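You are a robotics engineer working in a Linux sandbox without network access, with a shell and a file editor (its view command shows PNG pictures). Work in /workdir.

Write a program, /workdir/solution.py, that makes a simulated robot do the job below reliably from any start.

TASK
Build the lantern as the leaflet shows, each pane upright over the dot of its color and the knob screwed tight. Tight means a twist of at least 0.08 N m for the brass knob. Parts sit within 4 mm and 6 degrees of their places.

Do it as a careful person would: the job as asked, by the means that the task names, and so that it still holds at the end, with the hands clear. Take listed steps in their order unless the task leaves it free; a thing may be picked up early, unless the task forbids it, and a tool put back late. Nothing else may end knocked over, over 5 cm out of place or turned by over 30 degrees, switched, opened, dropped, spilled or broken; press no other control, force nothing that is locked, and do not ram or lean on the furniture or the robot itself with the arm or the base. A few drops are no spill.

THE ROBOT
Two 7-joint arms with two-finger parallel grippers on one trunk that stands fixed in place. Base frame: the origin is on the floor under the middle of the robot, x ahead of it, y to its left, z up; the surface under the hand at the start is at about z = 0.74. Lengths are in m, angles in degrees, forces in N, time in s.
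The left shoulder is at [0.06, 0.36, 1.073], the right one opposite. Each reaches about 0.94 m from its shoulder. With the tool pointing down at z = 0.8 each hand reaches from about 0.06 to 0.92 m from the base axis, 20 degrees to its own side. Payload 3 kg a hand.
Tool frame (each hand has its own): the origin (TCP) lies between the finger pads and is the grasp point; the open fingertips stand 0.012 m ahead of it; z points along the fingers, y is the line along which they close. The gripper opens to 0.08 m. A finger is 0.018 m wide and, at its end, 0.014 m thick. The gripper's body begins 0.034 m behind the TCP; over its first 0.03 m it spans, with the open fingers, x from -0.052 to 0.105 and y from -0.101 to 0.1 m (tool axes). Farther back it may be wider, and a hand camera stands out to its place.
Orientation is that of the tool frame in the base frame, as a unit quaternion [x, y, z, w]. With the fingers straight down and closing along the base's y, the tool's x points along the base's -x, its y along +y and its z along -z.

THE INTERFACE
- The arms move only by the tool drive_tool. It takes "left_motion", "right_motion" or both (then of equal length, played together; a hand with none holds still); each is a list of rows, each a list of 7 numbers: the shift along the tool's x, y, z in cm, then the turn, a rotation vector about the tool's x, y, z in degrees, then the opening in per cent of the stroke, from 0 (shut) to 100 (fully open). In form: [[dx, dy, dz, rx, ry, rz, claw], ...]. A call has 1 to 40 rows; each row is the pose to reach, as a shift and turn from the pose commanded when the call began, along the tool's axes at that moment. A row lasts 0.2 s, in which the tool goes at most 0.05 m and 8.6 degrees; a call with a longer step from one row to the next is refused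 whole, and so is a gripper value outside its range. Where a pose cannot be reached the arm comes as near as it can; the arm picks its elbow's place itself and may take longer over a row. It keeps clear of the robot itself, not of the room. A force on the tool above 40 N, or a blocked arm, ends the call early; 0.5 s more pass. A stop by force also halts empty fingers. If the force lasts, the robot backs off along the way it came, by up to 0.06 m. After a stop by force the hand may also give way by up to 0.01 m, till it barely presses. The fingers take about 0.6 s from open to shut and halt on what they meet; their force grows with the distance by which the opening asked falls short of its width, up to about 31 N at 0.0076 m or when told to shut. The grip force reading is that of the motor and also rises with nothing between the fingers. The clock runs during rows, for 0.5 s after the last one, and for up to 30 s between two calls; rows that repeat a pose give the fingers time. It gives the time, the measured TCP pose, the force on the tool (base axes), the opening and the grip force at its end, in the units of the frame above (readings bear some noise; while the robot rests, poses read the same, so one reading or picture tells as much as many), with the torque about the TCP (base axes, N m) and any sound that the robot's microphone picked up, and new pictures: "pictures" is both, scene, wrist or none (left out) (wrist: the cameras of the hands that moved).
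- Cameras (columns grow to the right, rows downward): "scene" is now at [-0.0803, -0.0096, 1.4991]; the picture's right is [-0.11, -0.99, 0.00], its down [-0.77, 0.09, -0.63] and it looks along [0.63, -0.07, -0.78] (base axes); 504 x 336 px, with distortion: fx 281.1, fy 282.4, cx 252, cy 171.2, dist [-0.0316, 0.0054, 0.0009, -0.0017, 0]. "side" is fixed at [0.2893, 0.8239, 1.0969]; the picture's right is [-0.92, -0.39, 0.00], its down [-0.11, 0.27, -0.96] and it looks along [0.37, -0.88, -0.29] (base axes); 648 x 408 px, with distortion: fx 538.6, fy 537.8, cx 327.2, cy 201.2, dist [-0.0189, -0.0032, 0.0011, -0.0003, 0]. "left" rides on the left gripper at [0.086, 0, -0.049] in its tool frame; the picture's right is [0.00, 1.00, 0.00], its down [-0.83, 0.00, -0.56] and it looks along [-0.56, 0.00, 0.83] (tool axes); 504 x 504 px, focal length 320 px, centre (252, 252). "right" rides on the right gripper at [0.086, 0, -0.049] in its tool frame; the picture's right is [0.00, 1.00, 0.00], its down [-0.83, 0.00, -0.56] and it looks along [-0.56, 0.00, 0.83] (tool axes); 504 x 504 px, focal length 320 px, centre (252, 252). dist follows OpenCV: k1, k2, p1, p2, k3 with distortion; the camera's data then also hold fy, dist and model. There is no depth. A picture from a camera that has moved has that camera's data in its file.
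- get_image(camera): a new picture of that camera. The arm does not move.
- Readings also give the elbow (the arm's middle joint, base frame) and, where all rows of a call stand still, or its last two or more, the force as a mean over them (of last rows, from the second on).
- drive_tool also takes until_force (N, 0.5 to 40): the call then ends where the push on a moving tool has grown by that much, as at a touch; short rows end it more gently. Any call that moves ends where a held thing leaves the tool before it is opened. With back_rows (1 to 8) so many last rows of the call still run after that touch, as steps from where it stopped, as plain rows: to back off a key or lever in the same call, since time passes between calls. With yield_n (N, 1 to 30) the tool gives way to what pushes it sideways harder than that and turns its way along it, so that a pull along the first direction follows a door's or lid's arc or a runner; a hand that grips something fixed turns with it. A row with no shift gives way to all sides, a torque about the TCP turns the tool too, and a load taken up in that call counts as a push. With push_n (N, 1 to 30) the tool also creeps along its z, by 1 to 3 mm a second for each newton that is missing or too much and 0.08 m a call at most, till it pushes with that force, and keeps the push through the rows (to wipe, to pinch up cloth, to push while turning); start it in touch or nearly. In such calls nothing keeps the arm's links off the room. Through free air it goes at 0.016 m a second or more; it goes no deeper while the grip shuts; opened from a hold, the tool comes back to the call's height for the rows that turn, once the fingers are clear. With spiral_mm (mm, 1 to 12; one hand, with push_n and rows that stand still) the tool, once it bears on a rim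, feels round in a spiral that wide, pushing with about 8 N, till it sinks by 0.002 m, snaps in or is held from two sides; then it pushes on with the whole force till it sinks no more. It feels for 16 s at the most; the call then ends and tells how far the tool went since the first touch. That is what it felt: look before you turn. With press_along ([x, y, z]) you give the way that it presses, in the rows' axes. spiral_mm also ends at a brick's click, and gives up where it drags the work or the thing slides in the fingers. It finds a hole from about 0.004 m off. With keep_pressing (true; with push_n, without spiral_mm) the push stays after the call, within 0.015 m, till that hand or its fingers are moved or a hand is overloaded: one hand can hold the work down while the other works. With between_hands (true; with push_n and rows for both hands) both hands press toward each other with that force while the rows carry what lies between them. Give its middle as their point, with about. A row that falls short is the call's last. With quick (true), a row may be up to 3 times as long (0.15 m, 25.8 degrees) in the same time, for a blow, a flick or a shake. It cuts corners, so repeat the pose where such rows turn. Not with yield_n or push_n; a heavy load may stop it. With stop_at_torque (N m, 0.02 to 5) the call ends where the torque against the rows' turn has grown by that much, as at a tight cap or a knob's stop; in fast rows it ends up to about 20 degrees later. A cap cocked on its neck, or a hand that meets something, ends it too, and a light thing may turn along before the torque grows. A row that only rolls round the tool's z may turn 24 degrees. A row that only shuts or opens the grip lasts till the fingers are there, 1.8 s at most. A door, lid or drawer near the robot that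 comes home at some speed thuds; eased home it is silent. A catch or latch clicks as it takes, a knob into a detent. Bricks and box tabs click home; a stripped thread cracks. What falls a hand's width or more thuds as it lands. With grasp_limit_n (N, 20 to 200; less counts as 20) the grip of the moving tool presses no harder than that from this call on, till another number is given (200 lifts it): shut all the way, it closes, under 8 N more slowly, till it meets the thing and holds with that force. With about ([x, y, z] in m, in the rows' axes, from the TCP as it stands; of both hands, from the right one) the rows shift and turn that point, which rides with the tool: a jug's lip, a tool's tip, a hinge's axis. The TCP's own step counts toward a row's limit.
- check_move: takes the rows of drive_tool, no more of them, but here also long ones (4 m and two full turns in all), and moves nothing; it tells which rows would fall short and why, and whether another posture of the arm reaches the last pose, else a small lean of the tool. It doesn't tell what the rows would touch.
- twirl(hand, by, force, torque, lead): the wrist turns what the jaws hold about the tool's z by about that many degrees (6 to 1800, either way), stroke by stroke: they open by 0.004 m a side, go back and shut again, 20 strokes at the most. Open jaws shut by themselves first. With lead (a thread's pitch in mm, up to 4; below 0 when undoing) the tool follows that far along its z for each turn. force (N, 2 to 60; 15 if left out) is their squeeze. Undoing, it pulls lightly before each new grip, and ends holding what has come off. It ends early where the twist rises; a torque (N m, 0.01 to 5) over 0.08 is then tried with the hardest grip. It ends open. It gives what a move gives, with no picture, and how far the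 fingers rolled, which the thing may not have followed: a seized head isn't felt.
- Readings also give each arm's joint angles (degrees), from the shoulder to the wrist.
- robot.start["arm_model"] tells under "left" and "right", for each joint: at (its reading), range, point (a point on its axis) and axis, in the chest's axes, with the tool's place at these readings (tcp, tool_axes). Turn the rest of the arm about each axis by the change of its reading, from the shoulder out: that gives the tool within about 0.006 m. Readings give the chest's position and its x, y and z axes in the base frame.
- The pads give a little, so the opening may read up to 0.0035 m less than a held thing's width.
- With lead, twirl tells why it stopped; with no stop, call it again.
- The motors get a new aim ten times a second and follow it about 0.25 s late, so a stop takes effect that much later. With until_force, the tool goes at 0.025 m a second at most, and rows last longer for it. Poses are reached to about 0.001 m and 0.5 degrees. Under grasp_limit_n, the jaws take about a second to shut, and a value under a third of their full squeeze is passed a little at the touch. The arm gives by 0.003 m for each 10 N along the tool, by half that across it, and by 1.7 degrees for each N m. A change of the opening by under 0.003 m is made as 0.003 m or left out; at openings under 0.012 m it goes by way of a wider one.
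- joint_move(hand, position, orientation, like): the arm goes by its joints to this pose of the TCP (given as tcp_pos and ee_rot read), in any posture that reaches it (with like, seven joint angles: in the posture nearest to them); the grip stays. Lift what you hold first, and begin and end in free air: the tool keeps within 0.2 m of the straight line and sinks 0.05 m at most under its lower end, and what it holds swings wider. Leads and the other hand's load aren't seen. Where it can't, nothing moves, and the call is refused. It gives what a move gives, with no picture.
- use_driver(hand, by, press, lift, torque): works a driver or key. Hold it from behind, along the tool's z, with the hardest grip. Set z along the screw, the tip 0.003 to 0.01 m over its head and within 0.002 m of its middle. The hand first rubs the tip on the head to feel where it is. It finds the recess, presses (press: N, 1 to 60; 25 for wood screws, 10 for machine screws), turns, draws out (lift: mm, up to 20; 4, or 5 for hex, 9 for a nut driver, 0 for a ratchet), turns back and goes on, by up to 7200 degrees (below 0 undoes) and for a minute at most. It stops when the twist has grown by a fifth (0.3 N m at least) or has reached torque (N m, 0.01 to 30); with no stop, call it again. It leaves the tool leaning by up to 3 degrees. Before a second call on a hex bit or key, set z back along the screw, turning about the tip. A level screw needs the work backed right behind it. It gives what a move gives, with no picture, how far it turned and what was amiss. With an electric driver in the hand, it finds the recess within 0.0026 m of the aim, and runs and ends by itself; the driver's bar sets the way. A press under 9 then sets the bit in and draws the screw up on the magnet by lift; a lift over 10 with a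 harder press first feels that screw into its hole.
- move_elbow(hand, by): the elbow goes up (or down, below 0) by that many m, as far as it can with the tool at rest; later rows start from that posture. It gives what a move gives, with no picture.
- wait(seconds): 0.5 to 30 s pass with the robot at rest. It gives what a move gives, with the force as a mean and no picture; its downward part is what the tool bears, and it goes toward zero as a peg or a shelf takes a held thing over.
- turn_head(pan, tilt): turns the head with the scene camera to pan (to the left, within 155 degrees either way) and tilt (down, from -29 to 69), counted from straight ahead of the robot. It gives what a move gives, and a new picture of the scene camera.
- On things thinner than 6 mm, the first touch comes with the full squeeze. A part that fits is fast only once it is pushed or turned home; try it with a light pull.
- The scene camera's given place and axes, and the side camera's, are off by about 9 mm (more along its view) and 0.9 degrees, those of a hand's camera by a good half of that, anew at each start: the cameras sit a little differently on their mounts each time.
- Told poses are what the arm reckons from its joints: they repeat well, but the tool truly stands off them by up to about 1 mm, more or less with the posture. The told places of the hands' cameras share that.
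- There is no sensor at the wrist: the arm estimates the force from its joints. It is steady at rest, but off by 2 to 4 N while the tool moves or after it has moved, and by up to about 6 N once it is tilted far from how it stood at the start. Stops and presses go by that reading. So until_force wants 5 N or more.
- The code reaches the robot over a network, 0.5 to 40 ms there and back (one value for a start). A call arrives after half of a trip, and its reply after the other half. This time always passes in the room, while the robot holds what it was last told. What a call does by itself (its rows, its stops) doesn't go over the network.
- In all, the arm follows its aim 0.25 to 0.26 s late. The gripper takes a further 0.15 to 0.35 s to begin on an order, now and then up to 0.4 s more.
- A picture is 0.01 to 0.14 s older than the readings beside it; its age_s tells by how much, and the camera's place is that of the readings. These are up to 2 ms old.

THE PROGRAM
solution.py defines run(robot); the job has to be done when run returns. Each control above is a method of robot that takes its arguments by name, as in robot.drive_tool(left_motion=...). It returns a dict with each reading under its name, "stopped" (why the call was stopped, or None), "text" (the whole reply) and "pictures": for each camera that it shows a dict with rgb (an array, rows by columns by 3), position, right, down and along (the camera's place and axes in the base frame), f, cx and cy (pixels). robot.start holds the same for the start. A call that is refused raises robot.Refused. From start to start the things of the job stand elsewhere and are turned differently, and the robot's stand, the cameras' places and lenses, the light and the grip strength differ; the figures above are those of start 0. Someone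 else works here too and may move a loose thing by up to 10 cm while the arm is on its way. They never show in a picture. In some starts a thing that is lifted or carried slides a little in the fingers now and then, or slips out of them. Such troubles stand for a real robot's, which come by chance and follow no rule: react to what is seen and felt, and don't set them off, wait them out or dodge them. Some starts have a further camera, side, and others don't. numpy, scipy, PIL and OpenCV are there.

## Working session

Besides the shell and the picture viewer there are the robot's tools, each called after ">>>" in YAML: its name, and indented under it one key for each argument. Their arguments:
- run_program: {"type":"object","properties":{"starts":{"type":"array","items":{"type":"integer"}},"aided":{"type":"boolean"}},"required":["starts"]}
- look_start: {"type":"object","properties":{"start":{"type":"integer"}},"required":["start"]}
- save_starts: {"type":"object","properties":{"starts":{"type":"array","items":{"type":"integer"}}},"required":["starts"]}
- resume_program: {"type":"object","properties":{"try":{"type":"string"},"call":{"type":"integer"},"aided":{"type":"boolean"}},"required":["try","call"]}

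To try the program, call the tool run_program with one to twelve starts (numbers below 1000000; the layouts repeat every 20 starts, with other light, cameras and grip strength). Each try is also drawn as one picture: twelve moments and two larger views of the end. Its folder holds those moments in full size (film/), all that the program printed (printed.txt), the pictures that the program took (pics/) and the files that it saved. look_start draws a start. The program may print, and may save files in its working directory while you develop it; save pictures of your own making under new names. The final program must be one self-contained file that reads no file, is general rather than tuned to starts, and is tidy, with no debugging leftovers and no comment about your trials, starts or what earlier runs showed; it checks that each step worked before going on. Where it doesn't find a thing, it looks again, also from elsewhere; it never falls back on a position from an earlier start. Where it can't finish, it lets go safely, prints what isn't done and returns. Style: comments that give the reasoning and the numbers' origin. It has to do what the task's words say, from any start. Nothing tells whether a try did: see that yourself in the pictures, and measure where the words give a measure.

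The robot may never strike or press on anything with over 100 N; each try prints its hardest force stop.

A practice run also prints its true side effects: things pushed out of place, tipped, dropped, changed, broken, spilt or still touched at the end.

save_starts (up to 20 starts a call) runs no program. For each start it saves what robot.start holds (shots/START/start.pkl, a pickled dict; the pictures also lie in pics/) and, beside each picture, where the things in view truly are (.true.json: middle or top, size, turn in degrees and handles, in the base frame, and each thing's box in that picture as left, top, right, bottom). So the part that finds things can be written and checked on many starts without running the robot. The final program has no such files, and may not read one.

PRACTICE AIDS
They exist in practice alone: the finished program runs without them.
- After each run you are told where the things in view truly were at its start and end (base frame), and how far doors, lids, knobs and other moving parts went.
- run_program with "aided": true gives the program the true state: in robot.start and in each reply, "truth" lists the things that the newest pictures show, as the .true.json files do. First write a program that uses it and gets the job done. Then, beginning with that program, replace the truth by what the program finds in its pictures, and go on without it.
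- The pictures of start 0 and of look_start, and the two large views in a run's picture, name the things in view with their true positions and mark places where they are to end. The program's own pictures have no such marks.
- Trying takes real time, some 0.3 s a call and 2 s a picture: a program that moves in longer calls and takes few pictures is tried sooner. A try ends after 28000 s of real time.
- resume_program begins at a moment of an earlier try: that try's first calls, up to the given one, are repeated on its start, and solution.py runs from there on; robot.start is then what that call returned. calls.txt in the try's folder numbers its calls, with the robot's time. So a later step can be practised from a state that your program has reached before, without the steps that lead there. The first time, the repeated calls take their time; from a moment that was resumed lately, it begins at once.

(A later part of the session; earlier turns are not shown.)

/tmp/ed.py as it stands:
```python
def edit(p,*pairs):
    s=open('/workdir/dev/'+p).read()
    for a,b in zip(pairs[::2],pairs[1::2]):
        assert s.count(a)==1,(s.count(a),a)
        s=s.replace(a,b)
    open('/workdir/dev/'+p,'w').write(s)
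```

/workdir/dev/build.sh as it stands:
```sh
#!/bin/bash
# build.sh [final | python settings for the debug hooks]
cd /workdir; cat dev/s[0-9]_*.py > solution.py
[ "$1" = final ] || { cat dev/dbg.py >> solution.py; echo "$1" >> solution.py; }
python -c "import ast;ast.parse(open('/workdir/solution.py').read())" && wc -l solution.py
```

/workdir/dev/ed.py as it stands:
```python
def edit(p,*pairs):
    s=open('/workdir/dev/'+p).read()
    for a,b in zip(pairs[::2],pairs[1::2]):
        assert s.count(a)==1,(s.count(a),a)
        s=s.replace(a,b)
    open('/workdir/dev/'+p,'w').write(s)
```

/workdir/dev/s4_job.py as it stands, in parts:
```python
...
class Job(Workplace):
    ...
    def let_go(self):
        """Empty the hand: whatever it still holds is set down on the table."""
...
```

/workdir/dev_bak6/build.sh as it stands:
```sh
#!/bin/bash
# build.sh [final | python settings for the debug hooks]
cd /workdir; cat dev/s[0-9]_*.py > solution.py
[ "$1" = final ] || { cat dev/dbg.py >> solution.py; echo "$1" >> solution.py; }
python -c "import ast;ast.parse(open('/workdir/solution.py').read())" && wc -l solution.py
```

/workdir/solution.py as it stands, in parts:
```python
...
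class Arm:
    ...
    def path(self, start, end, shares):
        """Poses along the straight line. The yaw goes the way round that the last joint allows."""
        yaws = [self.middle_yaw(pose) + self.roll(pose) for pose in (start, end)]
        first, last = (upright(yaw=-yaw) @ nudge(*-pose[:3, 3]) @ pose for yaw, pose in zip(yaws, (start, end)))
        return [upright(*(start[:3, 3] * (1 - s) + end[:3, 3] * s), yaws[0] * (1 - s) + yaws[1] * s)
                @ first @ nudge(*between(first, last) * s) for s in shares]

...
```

```bash
cd /workdir && grep -n "force\b.*limit\|above 40\|too hard\|overload\|: force" runs/06[3-9]*/log.txt runs/070*/log.txt | cut -c1-260 | head -20; echo; cat runs/06[78]*/log.txt | grep -o "stopped[^[]*" | sed 's/[0-9]\+/N/g' | sort | uniq -c | sort -rn | head; sed -n 1,200p dev/dbg.py | head -120
```

```text
runs/064_start119/log.txt:83: 744.8 #23   right feel stopped in row 13 (right hand): the force on the tool passed its limit at 40 N (the readings are from after the stop) err [-0.9 -1.0 -7.8][-0.00 0.00 0.04] F [-1.5, 0.2, 2.1] w 0.0464 
runs/065_start119/log.txt:66: 749.0 #23   right feel stopped in row 2 (right hand): the force on the tool passed its limit at 40 N (the readings are from after the stop) err [-13.5 -0.1 -1.8][0.00 -0.00 -0.00] F [-1.9, 1.2, 2.9] w 0.0464 
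runs/065_start119/log.txt:82: 808.5 #28   right feel stopped in row 8 (right hand): the force on the tool passed its limit at 40 N (the readings are from after the stop) err [-26.8 -9.7 -1.9][-0.04 0.11 -0.00] F [-0.7, -0.4, 1.7] w 0.0464 
runs/067_start120/log.txt:562: 943.2 #114   right feel stopped in row 10 (right hand): the force on the tool passed its limit at 40 N (the readings are from after the stop) err [-17.4 -26.3 -1.9][0.00 0.00 -0.00] F [1.8, -1.0, 0.1] w 0.0462 
runs/067_start120/log.txt:607:1131.9 #129   right feel stopped in row 12 (right hand): the force on the tool passed its limit at 40 N (the readings are from after the stop) err [-2.5 -29.7 -1.8][-0.10 -0.06 0.00] F [0.0, -0.6, -0.2] w 0.0462 
runs/067_start120/log.txt:671:1387.9 #149   left feel stopped in row 9 (left hand): the force on the tool passed its limit at 40 N (the readings are from after the stop) err [-33.2 16.4 -2.0][0.00 0.00 0.00] F [0.9, -0.3, 0.7] w 0.0458 
runs/067_start121/log.txt:547:1317.2 #138   right feel stopped in row 5 (right hand): the force on the tool passed its limit at 40 N (the readings are from after the stop) err [-15.8 6.7 -2.0][-0.17 -0.09 39.89] F [-0.7, -0.2, 3.4] w 0.0456 
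runs/067_start121/log.txt:611:1640.4 #163   right feel stopped in row 2 (right hand): the force on the tool passed its limit at 40 N (the readings are from after the stop) err [-7.8 -7.5 -2.4][-0.26 -0.00 3.59] F [-1.5, 1.2, 2.3] w 0.0456 
runs/067_start121/log.txt:665:1900.3 #183   right feel stopped in row 14 (right hand): the force on the tool passed its limit at 40 N (the readings are from after the stop) err [-8.4 -32.0 -2.4][-0.07 0.09 0.00] F [-2.0, 0.5, 2.1] w 0.0456 
runs/067_start124/log.txt:435: 753.6 #92   right feel stopped in row 14 (right hand): the force on the tool passed its limit at 44 N (the readings are from after the stop) err [-12.9 -21.1 -2.0][-0.11 -0.03 -0.00] F [-0.7, -0.4, 0.6] w 0.0461 
runs/067_start124/log.txt:471: 997.0 #112   right feel stopped in row 13 (right hand): the force on the tool passed its limit at 40 N (the readings are from after the stop) err [0.2 -37.2 -2.1][0.41 -0.08 0.16] F [0.9, 0.0, 0.9] w 0.0461 
runs/070_start136/log.txt:634: 802.1 #118   left MOVE stopped in row 2 (left hand): the force on the tool passed its limit at 40 N (the readings are from after the stop) err [-0.1 -0.4 -0.1][0.48 0.18 -0.00] F [-1.5, -0.3, 5.0] w 0.0306 
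runs/070_start136/log.txt:635: 802.1 #118 EVENT STOP stopped in row 2 (left hand): the force on the tool passed its limit at 40 N (the readings are from after the stop); the

    173 stopped in row N (right hand): touch err 
    109 stopped in row N (left hand): touch err 
      7 stopped in row N (right hand): the force on the tool passed its limit at N N (the readings are from after the stop) err 
      2 stopped in row N (right hand): the held thing left the tool; the commanded pose is now the measured one N.N
      2 stopped in row N (left hand): the held thing left the tool; the commanded pose is now the measured one N.N
      1 stopped in row N (left hand): the force on the tool passed its limit at N N (the readings are from after the stop) err 


# ---- development only: log and record
import pickle as _pk, traceback as _tb
_LOG=[]; _REC=[]; _JOB=[None]; _T=[0.0]; _EV=[]; _QUIET=[]; _TOOK=[0.0]
def _log(*a): _LOG.append('%6.1f #%d '%(_T[0],len(_REC)-1)+' '.join(str(x) for x in a))
def _ev(*a): _log('EVENT',*a); _EV.append('#%d '%(len(_REC)-1)+' '.join(str(x) for x in a))
def _f(v,n=1): return '['+' '.join('%.*f'%(n,x) for x in v)+']'
def _six(b): return _f(b[:3]*1000)+_f(b[3:]/DEG,2)
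def _wrap(owner,name,after,before=None):
    if not (name in owner if isinstance(owner,dict) else hasattr(owner,name)): return
    fn=owner[name] if isinstance(owner,dict) else getattr(owner,name)
    def w(*a,**k):
        pre=before(*a,**k) if before else None
        r=fn(*a,**k); after(r,pre,*a,**k); return r
    if isinstance(owner,dict): owner[name]=w
    else: setattr(owner,name,w)
def _snap():
    j=_JOB[0]
    if _REC and j: _REC[-1]['scene']=[(t.name,t.pose.copy()) for t in j.scene]; _REC[-1]['mount']=[a.camera.mount for a in j.arms if a.name==_REC[-1]['h']][0]
def _note(r,pre,arm,reply):
    _T[0]=reply['t']; arm.reply=reply
    snd=[l for l in reply['text'].split('\n') if 'sound' in l.lower() or 'heard' in l.lower()]
    if snd: _log('SOUND',snd)
    if 'fingers rolled' in reply: _log(' twirl',reply['fingers rolled'],reply['strokes'],reply['stopped'],_f(arm.pose[:3,3]*1000))
_note1=Arm.note
def _note2(arm,reply):
    try: return _note1(arm,reply)
    except Slipped:
        _T[0]=reply['t']; _log(reply['stopped'],reply[arm.name+'_gripper_force']); _ev('DROP',arm.held.name,'%.1fs'%(_T[0]-_TOOK[0]),_f(arm.pose[:3,3],3),'w',arm.width,'told' if reply['stopped'] else 'untold'); raise
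    finally: _note(None,None,arm,reply)
Arm.note=_note2
def _look(v,pre,arm):
    _REC.append(dict(h=arm.name,told=v.told,tool=arm.pose,f=v.f,jpg=cv2.imencode('.png',v.rgb[...,::-1].astype(np.uint8))[1],width=arm.width,grey=arm.camera.grey,mount=arm.camera.mount,
        before=[(t.name,t.pose.copy()) for t in _JOB[0].scene],held=arm.held and arm.held.name,t=_T[0]))
    _REC[-1]['open']=True
def _predrive(arm,*a,**k):
    if _REC and _REC[-1].pop('open',False): _snap()
_wrap(Arm,'look',_look,_predrive)
def _drive(r,pre,arm,poses,**k):
    e=between(poses[-1],arm.pose)
    if r or np.abs(e[:3]).max()>.0035 or k: _log(' ',arm.name,'feel' if k else 'MOVE',(r or '').split('; the comm')[0].replace('the force on the tool changed by as much as was asked','touch')[:150],'err',_six(e),'F',arm.reply[arm.name+'_contact_force'],'w',arm.width,
        ('%s z %.1f'%(arm.held.name,(arm.held.at[2]-_JOB[0].base.at[2])*1000)) if arm.held else '')
    if r and not k and 'left the tool' not in r: _ev('STOP',r[:120])
_wrap(Arm,'drive',_drive,_predrive)
_wrap(Arm,'aim_here',lambda r,p,arm:np.abs(between(p,arm.pose)/[1,1,1,5,5,5]).max()>.0008 and _ev('aim_here moved',_six(between(p,arm.pose))),lambda arm:(_predrive(arm),arm.pose)[1])
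_wrap(Arm,'set_fingers',lambda r,p,arm,o:(_log('  fingers',o,arm.width,arm.reply[arm.name+'_gripper_force']),_TOOK.__setitem__(0,_T[0])) if o==0 else None)
_wrap(globals(),'fit',lambda r,p,th,*a,**k:_log('    fit',th[0].name,len(th),'%.2f'%r,_six(between(p,th[0].pose))) if not _QUIET else None,lambda th,*a,**k:th[0].pose)
_wrap(globals(),'locate',lambda r,p,th,*a,**k:(_QUIET.pop(),_log('  locate',th[0].name,'%.2f'%r,_f(th[0].at,3),'%.0f'%yaw_of(th[0].pose))),lambda *a,**k:_QUIET.append(1))
_wrap(globals(),'calibrate',lambda r,p,b,v,s:(_QUIET.pop(),_log('calibrate %.1f'%(r*1000),[_f(a.offset*1000,2) for a in _JOB[0].arms],_six(between(np.eye(4),v[0].camera.mount)))),lambda *a,**k:_QUIET.append(1))
_wrap(Job,'track',lambda r,p,j,g,v:_log('   track',g[0].name,r,'colour %.2f'%colour_share(g,v,j.scene),_six(between(p,g[0].pose))),lambda j,g,v:g[0].pose)
_wrap(Job,'find_again',lambda r,p,j,g:_ev('moved',p[0].name,'%.0f'%(np.linalg.norm(p[0].at-p[1])*1000)),lambda j,g:(g[0],g[0].at.copy()))
def _lies(t): return '%s at %s tilt %.0f'%(t.name,_f(t.middle[:3,3],3),tilt_of(t.pose))
_wrap(globals(),'locate_fallen',lambda r,p,t,*a,**k:(_QUIET.pop(),_log('  locate_fallen %.2f'%r,_lies(t))),lambda *a,**k:_QUIET.append(1))
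_wrap(Job,'find_fallen',lambda r,p,j,t,*a:(_ev('FOUND',_lies(t)),_dump('f%d'%(len(_REC)-1),True)))
_wrap(Job,'touch_down',lambda r,p,j,arm:_ev('set',p.name[:4],'tilt %.0f'%tilt_of(p.pose)),lambda j,arm:arm.held)
_wrap(Job,'regrip',lambda r,p,j,arm,t,s:_ev('regrip',r is not None and _f(arm.hold[:3,3]*1000)))
_wrap(Arm,'unwind',lambda r,p,arm:(_log('unwind',r,p),_EV.append('u' if r else 'UNWIND FAILED')),lambda arm:arm.joints)
_wrap(Job,'drag',lambda r,p,j,t,s:(_log('DRAGGED',_lies(t),'%.0f'%(np.arctan2(t.pose[1,2],t.pose[0,2])/DEG)),_EV.append('d')))
_wrap(Job,'unprop',lambda r,p,j,t,o,s:_ev('unprop',r is not None))
_wrap(Job,'hook',lambda r,p,j,t,s:r is not None and _ev('hooked'))
_wrap(Job,'hook_plan',lambda r,p,j,t,foot,s,l:r and _log('  hook_plan',_f(foot[:2,3],3),r and (r[0].name,'%.0f'%lean_of(r[2]),r[3])))
_wrap(Job,'can_reach',lambda r,p,j,arm,*poses:r or _log('  CANNOT REACH',arm.name,[(_f(q[:3,3],3),'%.0f'%lean_of(q)) for q in poses]))
_wrap(Job,'table_edge',lambda r,p,j:p and _log('edge %.4f'%r),lambda j:j.table is None)
_wrap(Job,'is_seated',lambda r,p,j,t,seat:_log('   seated',r,_six(between(j.base.pose@seat,t.pose))) if not t.fallen or r else None)
_wrap(Job,'review',lambda r,p,j,t:_log(' review',_lies(t)))
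_wrap(Job,'turn_post',lambda r,p,*a:_log('   turn_post',r))
_wrap(Job,'take',lambda r,p,j,arm,part,grip:(_log(' took',r,_six(between(np.eye(4),grip@arm.hold)) if r else ''),r or _EV.append('notook')),lambda j,arm,part,grip:_log('TAKE',part.name,arm.name,'roll %.0f'%arm.roll(part.pose@grip),'lean %.0f/%.0f'%(lean_of(part.pose@grip),lean_of(grip)),'grip',_f(grip[:3,3]*1000),_f(part.at,3)))
def _hold(r,p,j,arm,v):
    r=r or 1; d=between(np.eye(4),arm.hold@inverse(p)); _log('   hold %.2f'%r,_six(d),'w',arm.width)
    if np.linalg.norm(d[:3])>.0022 or np.linalg.norm(d[3:])>2.5*DEG or r<.5: _ev('slide',arm.held.name,'%.2f'%r,_f(d[[0,2]]*1000),'%.1f'%(d[4]/DEG))
_wrap(Job,'check_hold',_hold,lambda j,arm,v:arm.hold)
_wrap(Job,'goal_of',lambda r,p,j,part,seat,view=None:_log('   part off goal',_six(between(r,part.pose))) if view else None)
_wrap(Job,'put',lambda r,p,j,arm,seat:(_log if r else _ev)(' PUT',p.name,r),lambda j,arm,seat:arm.held)
_wrap(Job,'lower',lambda r,p,j,arm,goal:(_ev if abs(r)>.002 else _log)('LOWER',p,'short %.1f'%(r*1000)),lambda j,arm,goal:arm.held.name)
_wrap(Job,'__init__',lambda r,p,j,robot:_JOB.__setitem__(0,j))
class _Count:
    def __init__(s,r): s.r=r; s.n=_STATE['n'] if _STATE else 0
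    def __getattr__(s,k):
        f=getattr(s.r,k)
        if k in ('start','Refused'): return f
        def g(*a,**kw):
            s.n+=1; return f(*a,**kw)
        return g
def _things(j): return [j.base,j.leaflet,j.cup,j.light,j.frame,j.roof,j.knob,*j.posts,*j.panes,j.post_group[0],j.pane_group[0]]
def _dump(tag,quiet=False):
    j=_JOB[0]; T=_things(j); ix=lambda L:[T.index(t) for t in L]
    d=dict(n=j.robot.n,things=[{k:v for k,v in vars(t).items() if k in('name','colours','pose','seat','fallen')} for t in T],scene=ix(j.scene),groups=[ix(g) for g in j.groups],dots=j.dots,table=j.table and j.table.pose,
        active=j.active and j.active.name,arms=[dict(claw=a.claw,held=a.held and T.index(a.held),hold=a.hold,offset=a.offset,pairs=a.pairs,mount=a.camera.mount,grey=a.camera.grey) for a in j.arms])
    _pk.dump(d,open('state_%s.pkl'%tag,'wb')); (_log if quiet else _ev)('state',tag,'call',j.robot.n)
def _restore(j):
    d=_STATE; T=_things(j)
    for t,v in zip(T,d['things']): vars(t).update(v)
    j.scene=[T[i] for i in d['scene']]; j.dots=d['dots']
    if d.get('table') is not None: j.table=Thing('table',table_shape(),pose=d['table'])
    while len(j.groups)<len(d['groups']): j.groups.append([])
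    for g,v in zip(j.groups,d['groups']): g[:]=[T[i] for i in v]
    for a,v in zip(j.arms,d['arms']):
        a.claw,a.hold,a.offset,a.pairs,a.camera.mount,a.camera.grey=v['claw'],v['hold'],v['offset'],v['pairs'],v['mount'],v['grey']; a.held=None if v['held'] is None else T[v['held']]
        if a.name==d['active']: j.active=a
        a.note(j.robot.start)
_DROPS={}; _P=dict(p=0.0,salt=0,only=None,t=(1.4,5.2)); _RNG=[None]
_drive1=Arm.drive
def _inject(arm,poses,**k):
    p=arm.held
    if p is not None and p not in _DROPS:
        u,t=_RNG[0].uniform(),_RNG[0].uniform(*_P['t']); _DROPS[p]=t if u<_P['p'] and (not _P['only'] or any(n in p.name for n in _P['only'])) else None
    if p is not None and _DROPS[p] and not k:
        n=int((_DROPS[p]-(_T[0]-_TOOK[0]))/0.2)-1
        if n<len(poses):
            n=max(n,0); t=_DROPS[p]; _DROPS[p]=None; rows=arm.rows(arm.pose,poses[:n+4])
            for r in list(rows.values())[0][n:]: r[6]=(p.width+5*MM)/.08*100
            arm.held=None; _predrive(arm); arm.note(arm.robot.drive_tool(**rows)); arm.set_fingers(0); arm.held=p; p.pose=arm.pose@arm.hold
            _ev('INJECT',p.name,'%.1f'%t,_f(arm.pose[:3,3],2)); raise Slipped
    return _drive1(arm,poses,**k)
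Arm.drive=_inject
_STATE=None
_LAB=None
_run=run
def run(robot):
```

>>> run_program:
  starts: [210,211,212,213,214,215,216,217,218,219]

```text
start 210: the program ran to its end; ended at 1035 s after 608 calls; force stops 0; side effects: none; picture: runs/072_start210/film.png
truly, at the start (base frame, m): lantern base middle [0.677, -0.016, 0.752], turned -91.0 degrees; brass cup middle [0.483, 0.01, 0.75], turned 103.0 degrees; battery tea light middle [0.54, -0.096, 0.763], turned -96.0 degrees; grooved post middle [0.695, 0.246, 0.807], turned -89.0 degrees; grooved post middle [0.696, 0.196, 0.807], turned -179.0 degrees; grooved post middle [0.697, 0.146, 0.807], turned -89.0 degrees; grooved post middle [0.699, 0.096, 0.807], turned -179.0 degrees; red heart pane middle [0.659, -0.275, 0.794], turned -125.0 degrees; yellow star pane middle [0.593, -0.229, 0.794], turned -125.0 degrees; green fir pane middle [0.691, -0.298, 0.794], turned -125.0 degrees; blue flower pane middle [0.626, -0.252, 0.794], turned -125.0 degrees; top frame middle [0.531, 0.201, 0.749], turned -96.0 degrees; copper roof middle [0.665, -0.504, 0.771], turned 45.0 degrees; brass knob middle [0.433, -0.275, 0.755], turned 107.0 degrees; post block middle [0.697, 0.171, 0.75], turned -89.0 degrees; pane block middle [0.642, -0.264, 0.749], turned -125.0 degrees
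truly, at the end (base frame, m): lantern base middle [0.675, -0.017, 0.752], turned -93.0 degrees; brass cup middle [0.675, -0.017, 0.768], turned 144.0 degrees; battery tea light middle [0.676, -0.017, 0.785], turned -99.0 degrees; grooved post middle [0.723, 0.027, 0.809], turned 177.0 degrees; grooved post middle [0.631, 0.031, 0.809], turned -93.0 degrees; grooved post middle [0.627, -0.061, 0.809], turned -3.0 degrees; grooved post middle [0.719, -0.065, 0.809], turned 87.0 degrees; red heart pane middle [0.629, -0.015, 0.813], turned -93.0 degrees; yellow star pane middle [0.672, -0.063, 0.813], turned 177.0 degrees; green fir pane middle [0.721, -0.02, 0.813], turned -93.0 degrees; blue flower pane middle [0.677, 0.029, 0.813], turned 177.0 degrees; top frame middle [0.675, -0.017, 0.872], turned -93.0 degrees; copper roof middle [0.675, -0.017, 0.904], turned 86.0 degrees; brass knob middle [0.675, -0.017, 0.941], turned 118.0 degrees
The lantern is built, and its knob is tight.

start 211: the program ran to its end; ended at 840 s after 502 calls; force stops 0; side effects: none; picture: runs/072_start211/film.png
truly, at the start (base frame, m): lantern base middle [0.54, -0.12, 0.752], turned 140.0 degrees; brass cup middle [0.547, 0.023, 0.75], turned -74.0 degrees; battery tea light middle [0.711, -0.161, 0.763], turned 159.0 degrees; grooved post middle [0.699, 0.197, 0.807], turned -87.0 degrees; grooved post middle [0.701, 0.147, 0.807], turned -177.0 degrees; grooved post middle [0.703, 0.097, 0.807], turned -87.0 degrees; grooved post middle [0.706, 0.047, 0.807], turned -177.0 degrees; red heart pane middle [0.679, -0.366, 0.794], turned -96.0 degrees; yellow star pane middle [0.6, -0.357, 0.794], turned -96.0 degrees; green fir pane middle [0.719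, -0.371, 0.794], turned -96.0 degrees; blue flower pane middle [0.64, -0.362, 0.794], turned -96.0 degrees; top frame middle [0.493, 0.214, 0.749], turned 154.0 degrees; copper roof middle [0.481, -0.463, 0.771], turned -110.0 degrees; brass knob middle [0.397, -0.076, 0.755], turned 177.0 degrees; post block middle [0.702, 0.122, 0.75], turned -87.0 degrees; leaflet middle [0.898, 0.031, 0.873], turned -76.0 degrees
truly, at the end (base frame, m): lantern base middle [0.541, -0.12, 0.752], turned 140.0 degrees; brass cup middle [0.541, -0.12, 0.768], turned -84.0 degrees; battery tea light middle [0.541, -0.119, 0.785], turned 164.0 degrees; grooved post middle [0.476, -0.126, 0.809], turned -40.0 degrees; grooved post middle [0.606, -0.114, 0.809], turned 140.0 degrees; grooved post middle [0.535, -0.055, 0.809], turned -130.0 degrees; grooved post middle [0.547, -0.185, 0.809], turned 50.0 degrees; red heart pane middle [0.571, -0.085, 0.813], turned -40.0 degrees; yellow star pane middle [0.505, -0.091, 0.813], turned -130.0 degrees; green fir pane middle [0.511, -0.155, 0.813], turned -40.0 degrees; blue flower pane middle [0.576, -0.15, 0.813], turned -130.0 degrees; top frame middle [0.541, -0.12, 0.872], turned 50.0 degrees; copper roof middle [0.54, -0.12, 0.904], turned -130.0 degrees; brass knob middle [0.54, -0.12, 0.941], turned 122.0 degrees; pane block middle [0.659, -0.364, 0.749], turned -97.0 degrees
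The lantern is built, and its knob is tight.

start 212: the program ran to its end; ended at 861 s after 488 calls; force stops 0; side effects: none; picture: runs/072_start212/film.png
truly, at the start (base frame, m): lantern base middle [0.437, 0.015, 0.752], turned 156.0 degrees; brass cup middle [0.448, 0.164, 0.75], turned 173.0 degrees; battery tea light middle [0.694, -0.114, 0.763], turned -154.0 degrees; grooved post middle [0.644, 0.241, 0.807], turned -80.0 degrees; grooved post middle [0.652, 0.191, 0.807], turned -170.0 degrees; grooved post middle [0.661, 0.142, 0.807], turned -80.0 degrees; grooved post middle [0.669, 0.093, 0.807], turned -170.0 degrees; red heart pane middle [0.535, -0.179, 0.794], turned -103.0 degrees; yellow star pane middle [0.457, -0.161, 0.794], turned -103.0 degrees; green fir pane middle [0.574, -0.188, 0.794], turned -103.0 degrees; blue flower pane middle [0.496, -0.17, 0.794], turned -103.0 degrees; top frame middle [0.435, 0.388, 0.749], turned -164.0 degrees; copper roof middle [0.439, -0.451, 0.771], turned -9.0 degrees; brass knob middle [0.653, -0.035, 0.755], turned 14.0 degrees; pane block middle [0.515, -0.174, 0.749], turned -103.0 degrees; post block middle [0.657, 0.167, 0.75], turned -80.0 degrees
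truly, at the end (base frame, m): lantern base middle [0.434, 0.015, 0.752], turned 156.0 degrees; brass cup middle [0.434, 0.016, 0.768], turned 162.0 degrees; battery tea light middle [0.435, 0.016, 0.785], turned -43.0 degrees; grooved post middle [0.374, -0.008, 0.809], turned -24.0 degrees; grooved post middle [0.458, -0.045, 0.809], turned 66.0 degrees; grooved post middle [0.411, 0.076, 0.809], turned -114.0 degrees; grooved post middle [0.495, 0.039, 0.809], turned 156.0 degrees; red heart pane middle [0.454, 0.057, 0.813], turned -24.0 degrees; yellow star pane middle [0.392, 0.034, 0.813], turned -114.0 degrees; green fir pane middle [0.415, -0.026, 0.813], turned -24.0 degrees; blue flower pane middle [0.476, -0.004, 0.813], turned -114.0 degrees; top frame middle [0.435, 0.015, 0.872], turned 156.0 degrees; copper roof middle [0.434, 0.015, 0.904], turned 66.0 degrees; brass knob middle [0.434, 0.015, 0.941], turned 35.0 degrees
The lantern is built, and its knob is tight.

start 213: the program ran to its end; ended at 850 s after 503 calls; force stops 0; side effects: none; picture: runs/072_start213/film.png
truly, at the start (base frame, m): lantern base middle [0.688, -0.024, 0.752], turned 1.0 degrees; brass cup middle [0.7, 0.108, 0.75], turned 12.0 degrees; battery tea light middle [0.468, -0.454, 0.763], turned 94.0 degrees; grooved post middle [0.751, 0.351, 0.807], turned -120.0 degrees; grooved post middle [0.726, 0.307, 0.807], turned 150.0 degrees; grooved post middle [0.701, 0.264, 0.807], turned -120.0 degrees; grooved post middle [0.676, 0.221, 0.807], turned 150.0 degrees; red heart pane middle [0.705, -0.218, 0.794], turned -88.0 degrees; yellow star pane middle [0.625, -0.22, 0.794], turned -88.0 degrees; green fir pane middle [0.745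, -0.217, 0.794], turned -88.0 degrees; blue flower pane middle [0.665, -0.219, 0.794], turned -88.0 degrees; top frame middle [0.519, 0.313, 0.749], turned 131.0 degrees; copper roof middle [0.597, -0.41, 0.771], turned 125.0 degrees; brass knob middle [0.527, -0.027, 0.755], turned -152.0 degrees; pane block middle [0.685, -0.219, 0.749], turned -88.0 degrees; post block middle [0.713, 0.286, 0.75], turned -120.0 degrees
truly, at the end (base frame, m): lantern base middle [0.688, -0.024, 0.752], turned 1.0 degrees; brass cup middle [0.688, -0.023, 0.768], turned -18.0 degrees; battery tea light middle [0.688, -0.023, 0.785], turned 163.0 degrees; grooved post middle [0.641, 0.022, 0.809], turned -90.0 degrees; grooved post middle [0.733, 0.023, 0.809], turned -179.0 degrees; grooved post middle [0.643, -0.07, 0.809], turned 0.0 degrees; grooved post middle [0.735, -0.069, 0.809], turned 91.0 degrees; red heart pane middle [0.688, -0.07, 0.813], turned -180.0 degrees; yellow star pane middle [0.734, -0.023, 0.813], turned -89.0 degrees; green fir pane middle [0.688, 0.022, 0.813], turned -180.0 degrees; blue flower pane middle [0.642, -0.024, 0.813], turned -90.0 degrees; top frame middle [0.688, -0.024, 0.872], turned 91.0 degrees; copper roof middle [0.688, -0.024, 0.904], turned -179.0 degrees; brass knob middle [0.688, -0.024, 0.941], turned -91.0 degrees
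The lantern is built, and its knob is tight.

start 214: the program ran to its end; ended at 830 s after 484 calls; force stops 0; side effects: none; picture: runs/072_start214/film.png
truly, at the start (base frame, m): lantern base middle [0.607, -0.001, 0.752], turned -56.0 degrees; brass cup middle [0.704, 0.223, 0.75], turned 12.0 degrees; battery tea light middle [0.426, -0.112, 0.763], turned -79.0 degrees; grooved post middle [0.527, 0.338, 0.807], turned -76.0 degrees; grooved post middle [0.539, 0.289, 0.807], turned -166.0 degrees; grooved post middle [0.551, 0.241, 0.807], turned -76.0 degrees; grooved post middle [0.563, 0.192, 0.807], turned -166.0 degrees; red heart pane middle [0.52, -0.267, 0.794], turned -69.0 degrees; yellow star pane middle [0.446, -0.296, 0.794], turned -69.0 degrees; green fir pane middle [0.558, -0.252, 0.794], turned -69.0 degrees; blue flower pane middle [0.483, -0.281, 0.794], turned -69.0 degrees; top frame middle [0.403, 0.185, 0.749], turned -88.0 degrees; copper roof middle [0.582, -0.473, 0.771], turned -19.0 degrees; brass knob middle [0.394, 0.017, 0.755], turned 14.0 degrees; pane block middle [0.502, -0.274, 0.749], turned -69.0 degrees; post block middle [0.545, 0.265, 0.75], turned -76.0 degrees
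truly, at the end (base frame, m): lantern base middle [0.608, 0.0, 0.752], turned -56.0 degrees; brass cup middle [0.608, 0.0, 0.768], turned -1.0 degrees; battery tea light middle [0.608, 0.001, 0.785], turned -76.0 degrees; grooved post middle [0.595, -0.064, 0.809], turned 34.0 degrees; grooved post middle [0.672, -0.013, 0.809], turned 124.0 degrees; grooved post middle [0.544, 0.013, 0.809], turned -56.0 degrees; grooved post middle [0.621, 0.064, 0.809], turned -146.0 degrees; red heart pane middle [0.569, -0.025, 0.813], turned -56.0 degrees; yellow star pane middle [0.633, -0.038, 0.813], turned -147.0 degrees; green fir pane middle [0.646, 0.026, 0.813], turned -56.0 degrees; blue flower pane middle [0.582, 0.039, 0.813], turned -146.0 degrees; top frame middle [0.608, 0.0, 0.872], turned -56.0 degrees; copper roof middle [0.607, 0.0, 0.904], turned -56.0 degrees; brass knob middle [0.607, 0.0, 0.941], turned 3.0 degrees; pane block middle [0.502, -0.274, 0.749], turned -69.0 degrees; post block middle [0.545, 0.265, 0.75], turned -76.0 degrees
The lantern is built, and its knob is tight.

start 215: the program ran to its end; ended at 924 s after 558 calls; force stops 0; side effects: none; picture: runs/072_start215/film.png
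truly, at the start (base frame, m): lantern base middle [0.599, -0.067, 0.752], turned 63.0 degrees; brass cup middle [0.396, -0.125, 0.75], turned -36.0 degrees; battery tea light middle [0.419, -0.52, 0.763], turned 160.0 degrees; grooved post middle [0.676, 0.264, 0.807], turned -116.0 degrees; grooved post middle [0.653, 0.219, 0.807], turned 154.0 degrees; grooved post middle [0.631, 0.175, 0.807], turned -116.0 degrees; grooved post middle [0.609, 0.13, 0.807], turned 154.0 degrees; red heart pane middle [0.598, -0.352, 0.794], turned -87.0 degrees; yellow star pane middle [0.518, -0.357, 0.794], turned -87.0 degrees; green fir pane middle [0.638, -0.35, 0.794], turned -87.0 degrees; blue flower pane middle [0.558, -0.354, 0.794], turned -87.0 degrees; top frame middle [0.432, 0.193, 0.749], turned 155.0 degrees; copper roof middle [0.423, -0.33, 0.771], turned -95.0 degrees; brass knob middle [0.456, -0.041, 0.755], turned -109.0 degrees; post block middle [0.642, 0.197, 0.75], turned -116.0 degrees; pane block middle [0.578, -0.353, 0.749], turned -87.0 degrees
truly, at the end (base frame, m): lantern base middle [0.597, -0.065, 0.752], turned 65.0 degrees; brass cup middle [0.598, -0.065, 0.768], turned -20.0 degrees; battery tea light middle [0.598, -0.064, 0.785], turned -135.0 degrees; grooved post middle [0.574, -0.004, 0.809], turned -115.0 degrees; grooved post middle [0.658, -0.042, 0.809], turned 156.0 degrees; grooved post middle [0.536, -0.088, 0.809], turned -25.0 degrees; grooved post middle [0.62, -0.126, 0.809], turned 65.0 degrees; red heart pane middle [0.639, -0.084, 0.813], turned -115.0 degrees; yellow star pane middle [0.617, -0.023, 0.813], turned -25.0 degrees; green fir pane middle [0.556, -0.045, 0.813], turned -115.0 degrees; blue flower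 pane middle [0.579, -0.107, 0.813], turned -25.0 degrees; top frame middle [0.597, -0.065, 0.872], turned 155.0 degrees; copper roof middle [0.598, -0.065, 0.904], turned -115.0 degrees; brass knob middle [0.598, -0.065, 0.941], turned -179.0 degrees; pane block middle [0.578, -0.353, 0.749], turned -86.0 degrees
The lantern is built, and its knob is tight.

start 216: the program ran to its end; ended at 844 s after 489 calls; force stops 0; side effects: none; picture: runs/072_start216/film.png
truly, at the start (base frame, m): lantern base middle [0.495, 0.044, 0.752], turned 20.0 degrees; brass cup middle [0.423, -0.106, 0.75], turned 67.0 degrees; battery tea light middle [0.338, -0.17, 0.763], turned -55.0 degrees; grooved post middle [0.599, 0.323, 0.807], turned -64.0 degrees; grooved post middle [0.621, 0.278, 0.807], turned -154.0 degrees; grooved post middle [0.643, 0.233, 0.807], turned -64.0 degrees; grooved post middle [0.665, 0.188, 0.807], turned -154.0 degrees; red heart pane middle [0.61, -0.211, 0.794], turned -113.0 degrees; yellow star pane middle [0.537, -0.179, 0.794], turned -113.0 degrees; green fir pane middle [0.647, -0.227, 0.794], turned -113.0 degrees; blue flower pane middle [0.573, -0.195, 0.794], turned -113.0 degrees; top frame middle [0.474, 0.35, 0.749], turned -88.0 degrees; copper roof middle [0.468, -0.416, 0.771], turned -142.0 degrees; brass knob middle [0.428, -0.185, 0.755], turned -29.0 degrees; post block middle [0.632, 0.256, 0.75], turned -64.0 degrees; pane block middle [0.592, -0.203, 0.749], turned -113.0 degrees
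truly, at the end (base frame, m): lantern base middle [0.496, 0.044, 0.752], turned 20.0 degrees; brass cup middle [0.496, 0.044, 0.768], turned 90.0 degrees; battery tea light middle [0.496, 0.043, 0.785], turned -36.0 degrees; grooved post middle [0.468, -0.015, 0.809], turned 19.0 degrees; grooved post middle [0.555, 0.016, 0.809], turned 110.0 degrees; grooved post middle [0.437, 0.072, 0.809], turned -71.0 degrees; grooved post middle [0.524, 0.103, 0.809], turned -161.0 degrees; red heart pane middle [0.512, 0.001, 0.813], turned -161.0 degrees; yellow star pane middle [0.54, 0.06, 0.813], turned -71.0 degrees; green fir pane middle [0.481, 0.088, 0.813], turned -161.0 degrees; blue flower pane middle [0.453, 0.03, 0.813], turned -71.0 degrees; top frame middle [0.496, 0.044, 0.872], turned -71.0 degrees; copper roof middle [0.496, 0.044, 0.904], turned -71.0 degrees; brass knob middle [0.496, 0.044, 0.941], turned -11.0 degrees
The lantern is built, and its knob is tight.

start 217: the program ran to its end; ended at 1057 s after 662 calls; force stops 0; side effects: none; picture: runs/072_start217/film.png
truly, at the start (base frame, m): lantern base middle [0.645, 0.057, 0.752], turned -104.0 degrees; brass cup middle [0.469, 0.122, 0.75], turned -125.0 degrees; battery tea light middle [0.414, 0.201, 0.763], turned 56.0 degrees; grooved post middle [0.666, 0.37, 0.807], turned -77.0 degrees; grooved post middle [0.677, 0.322, 0.807], turned -167.0 degrees; grooved post middle [0.688, 0.273, 0.807], turned -77.0 degrees; grooved post middle [0.699, 0.224, 0.807], turned -167.0 degrees; red heart pane middle [0.545, -0.176, 0.794], turned -121.0 degrees; yellow star pane middle [0.477, -0.136, 0.794], turned -121.0 degrees; green fir pane middle [0.58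, -0.197, 0.794], turned -121.0 degrees; blue flower pane middle [0.511, -0.156, 0.794], turned -121.0 degrees; top frame middle [0.501, 0.326, 0.749], turned 106.0 degrees; copper roof middle [0.687, -0.354, 0.771], turned 68.0 degrees; brass knob middle [0.509, -0.037, 0.755], turned -20.0 degrees; post block middle [0.682, 0.297, 0.75], turned -77.0 degrees; pane block middle [0.528, -0.166, 0.749], turned -121.0 degrees
truly, at the end (base frame, m): lantern base middle [0.643, 0.056, 0.752], turned -105.0 degrees; brass cup middle [0.643, 0.056, 0.768], turned -118.0 degrees; battery tea light middle [0.643, 0.055, 0.785], turned -11.0 degrees; grooved post middle [0.587, 0.023, 0.809], turned -15.0 degrees; grooved post middle [0.676, 0.0, 0.809], turned 75.0 degrees; grooved post middle [0.61, 0.112, 0.809], turned -105.0 degrees; grooved post middle [0.699, 0.089, 0.809], turned 165.0 degrees; red heart pane middle [0.598, 0.067, 0.813], turned -105.0 degrees; yellow star pane middle [0.631, 0.011, 0.813], turned -15.0 degrees; green fir pane middle [0.687, 0.043, 0.813], turned -105.0 degrees; blue flower pane middle [0.655, 0.1, 0.813], turned -15.0 degrees; top frame middle [0.643, 0.056, 0.872], turned 75.0 degrees; copper roof middle [0.643, 0.055, 0.904], turned 75.0 degrees; brass knob middle [0.643, 0.055, 0.941], turned 9.0 degrees
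The lantern is built, and its knob is tight.

start 218: the program ran to its end; ended at 826 s after 480 calls; force stops 0; side effects: none; picture: runs/072_start218/film.png
truly, at the start (base frame, m): lantern base middle [0.702, -0.013, 0.752], turned 86.0 degrees; brass cup middle [0.464, 0.009, 0.75], turned -117.0 degrees; battery tea light middle [0.637, -0.407, 0.763], turned -90.0 degrees; grooved post middle [0.742, 0.256, 0.807], turned -105.0 degrees; grooved post middle [0.729, 0.208, 0.807], turned 165.0 degrees; grooved post middle [0.716, 0.159, 0.807], turned -105.0 degrees; grooved post middle [0.703, 0.111, 0.807], turned 165.0 degrees; red heart pane middle [0.684, -0.19, 0.794], turned -95.0 degrees; yellow star pane middle [0.604, -0.183, 0.794], turned -95.0 degrees; green fir pane middle [0.723, -0.193, 0.794], turned -95.0 degrees; blue flower pane middle [0.644, -0.186, 0.794], turned -95.0 degrees; top frame middle [0.553, 0.228, 0.749], turned 25.0 degrees; copper roof middle [0.57, -0.515, 0.771], turned 20.0 degrees; brass knob middle [0.534, -0.357, 0.755], turned -121.0 degrees; post block middle [0.723, 0.184, 0.75], turned -105.0 degrees; pane block middle [0.664, -0.188, 0.749], turned -95.0 degrees
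truly, at the end (base frame, m): lantern base middle [0.703, -0.014, 0.752], turned 79.0 degrees; brass cup middle [0.704, -0.014, 0.768], turned -142.0 degrees; battery tea light middle [0.704, -0.013, 0.785], turned -55.0 degrees; grooved post middle [0.667, 0.04, 0.809], turned -101.0 degrees; grooved post middle [0.757, 0.023, 0.81], turned 169.0 degrees; grooved post middle [0.65, -0.051, 0.809], turned -11.0 degrees; grooved post middle [0.74, -0.068, 0.809], turned 79.0 degrees; red heart pane middle [0.748, -0.023, 0.813], turned -101.0 degrees; yellow star pane middle [0.712, 0.031, 0.813], turned 169.0 degrees; green fir pane middle [0.658, -0.005, 0.813], turned -101.0 degrees; blue flower pane middle [0.694, -0.059, 0.813], turned 169.0 degrees; top frame middle [0.703, -0.014, 0.872], turned -11.0 degrees; copper roof middle [0.703, -0.013, 0.904], turned 79.0 degrees; brass knob middle [0.703, -0.013, 0.941], turned -102.0 degrees
The lantern is built, and its knob is tight.

start 219: the program ran to its end; ended at 900 s after 538 calls; force stops 0; side effects: none; picture: runs/072_start219/film.png
truly, at the start (base frame, m): lantern base middle [0.576, 0.085, 0.752], turned -55.0 degrees; brass cup middle [0.461, 0.289, 0.75], turned 104.0 degrees; battery tea light middle [0.673, -0.322, 0.763], turned -6.0 degrees; grooved post middle [0.739, 0.416, 0.807], turned -100.0 degrees; grooved post middle [0.731, 0.367, 0.807], turned 170.0 degrees; grooved post middle [0.722, 0.318, 0.807], turned -100.0 degrees; grooved post middle [0.713, 0.269, 0.807], turned 170.0 degrees; red heart pane middle [0.7, -0.195, 0.794], turned -101.0 degrees; yellow star pane middle [0.621, -0.18, 0.794], turned -101.0 degrees; green fir pane middle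 [0.739, -0.203, 0.794], turned -101.0 degrees; blue flower pane middle [0.66, -0.188, 0.794], turned -101.0 degrees; top frame middle [0.484, 0.474, 0.749], turned -26.0 degrees; copper roof middle [0.473, -0.257, 0.771], turned 140.0 degrees; brass knob middle [0.572, -0.083, 0.755], turned -130.0 degrees; pane block middle [0.68, -0.191, 0.749], turned -101.0 degrees; post block middle [0.726, 0.342, 0.75], turned -100.0 degrees
truly, at the end (base frame, m): lantern base middle [0.577, 0.086, 0.752], turned -56.0 degrees; brass cup middle [0.577, 0.086, 0.768], turned 93.0 degrees; battery tea light middle [0.577, 0.086, 0.785], turned -3.0 degrees; grooved post middle [0.565, 0.022, 0.809], turned 34.0 degrees; grooved post middle [0.641, 0.074, 0.809], turned 124.0 degrees; grooved post middle [0.513, 0.098, 0.809], turned -56.0 degrees; grooved post middle [0.588, 0.15, 0.809], turned -146.0 degrees; red heart pane middle [0.538, 0.06, 0.813], turned -56.0 degrees; yellow star pane middle [0.602, 0.047, 0.813], turned -146.0 degrees; green fir pane middle [0.615, 0.111, 0.813], turned -56.0 degrees; blue flower pane middle [0.551, 0.124, 0.813], turned -146.0 degrees; top frame middle [0.577, 0.086, 0.872], turned -56.0 degrees; copper roof middle [0.576, 0.086, 0.904], turned -145.0 degrees; brass knob middle [0.576, 0.086, 0.941], turned -141.0 degrees
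The lantern is built, and its knob is tight.
```

```bash
cd /workdir && python - <<'E'
import sys; sys.path.insert(0,'dev')
from ed import edit
edit('s4_job.py',
'''            except Slipped:
                self.let_go()
''','''            except Slipped:
                print(f"The {part.name} has slipped out of the fingers, and is looked for.")
                self.let_go()
''')
E
dev/build.sh final && diff final_071.py.bak solution.py; awk 'length>120' solution.py; grep -n -i "start [0-9]\|trial\|earlier run\|debug\|TODO\|open(\|pickle\|truth" solution.py; cp solution.py final_073.py.bak
```

```text
2075 solution.py
1982a1983
>                 print(f"The {part.name} has slipped out of the fingers, and is looked for.")
```

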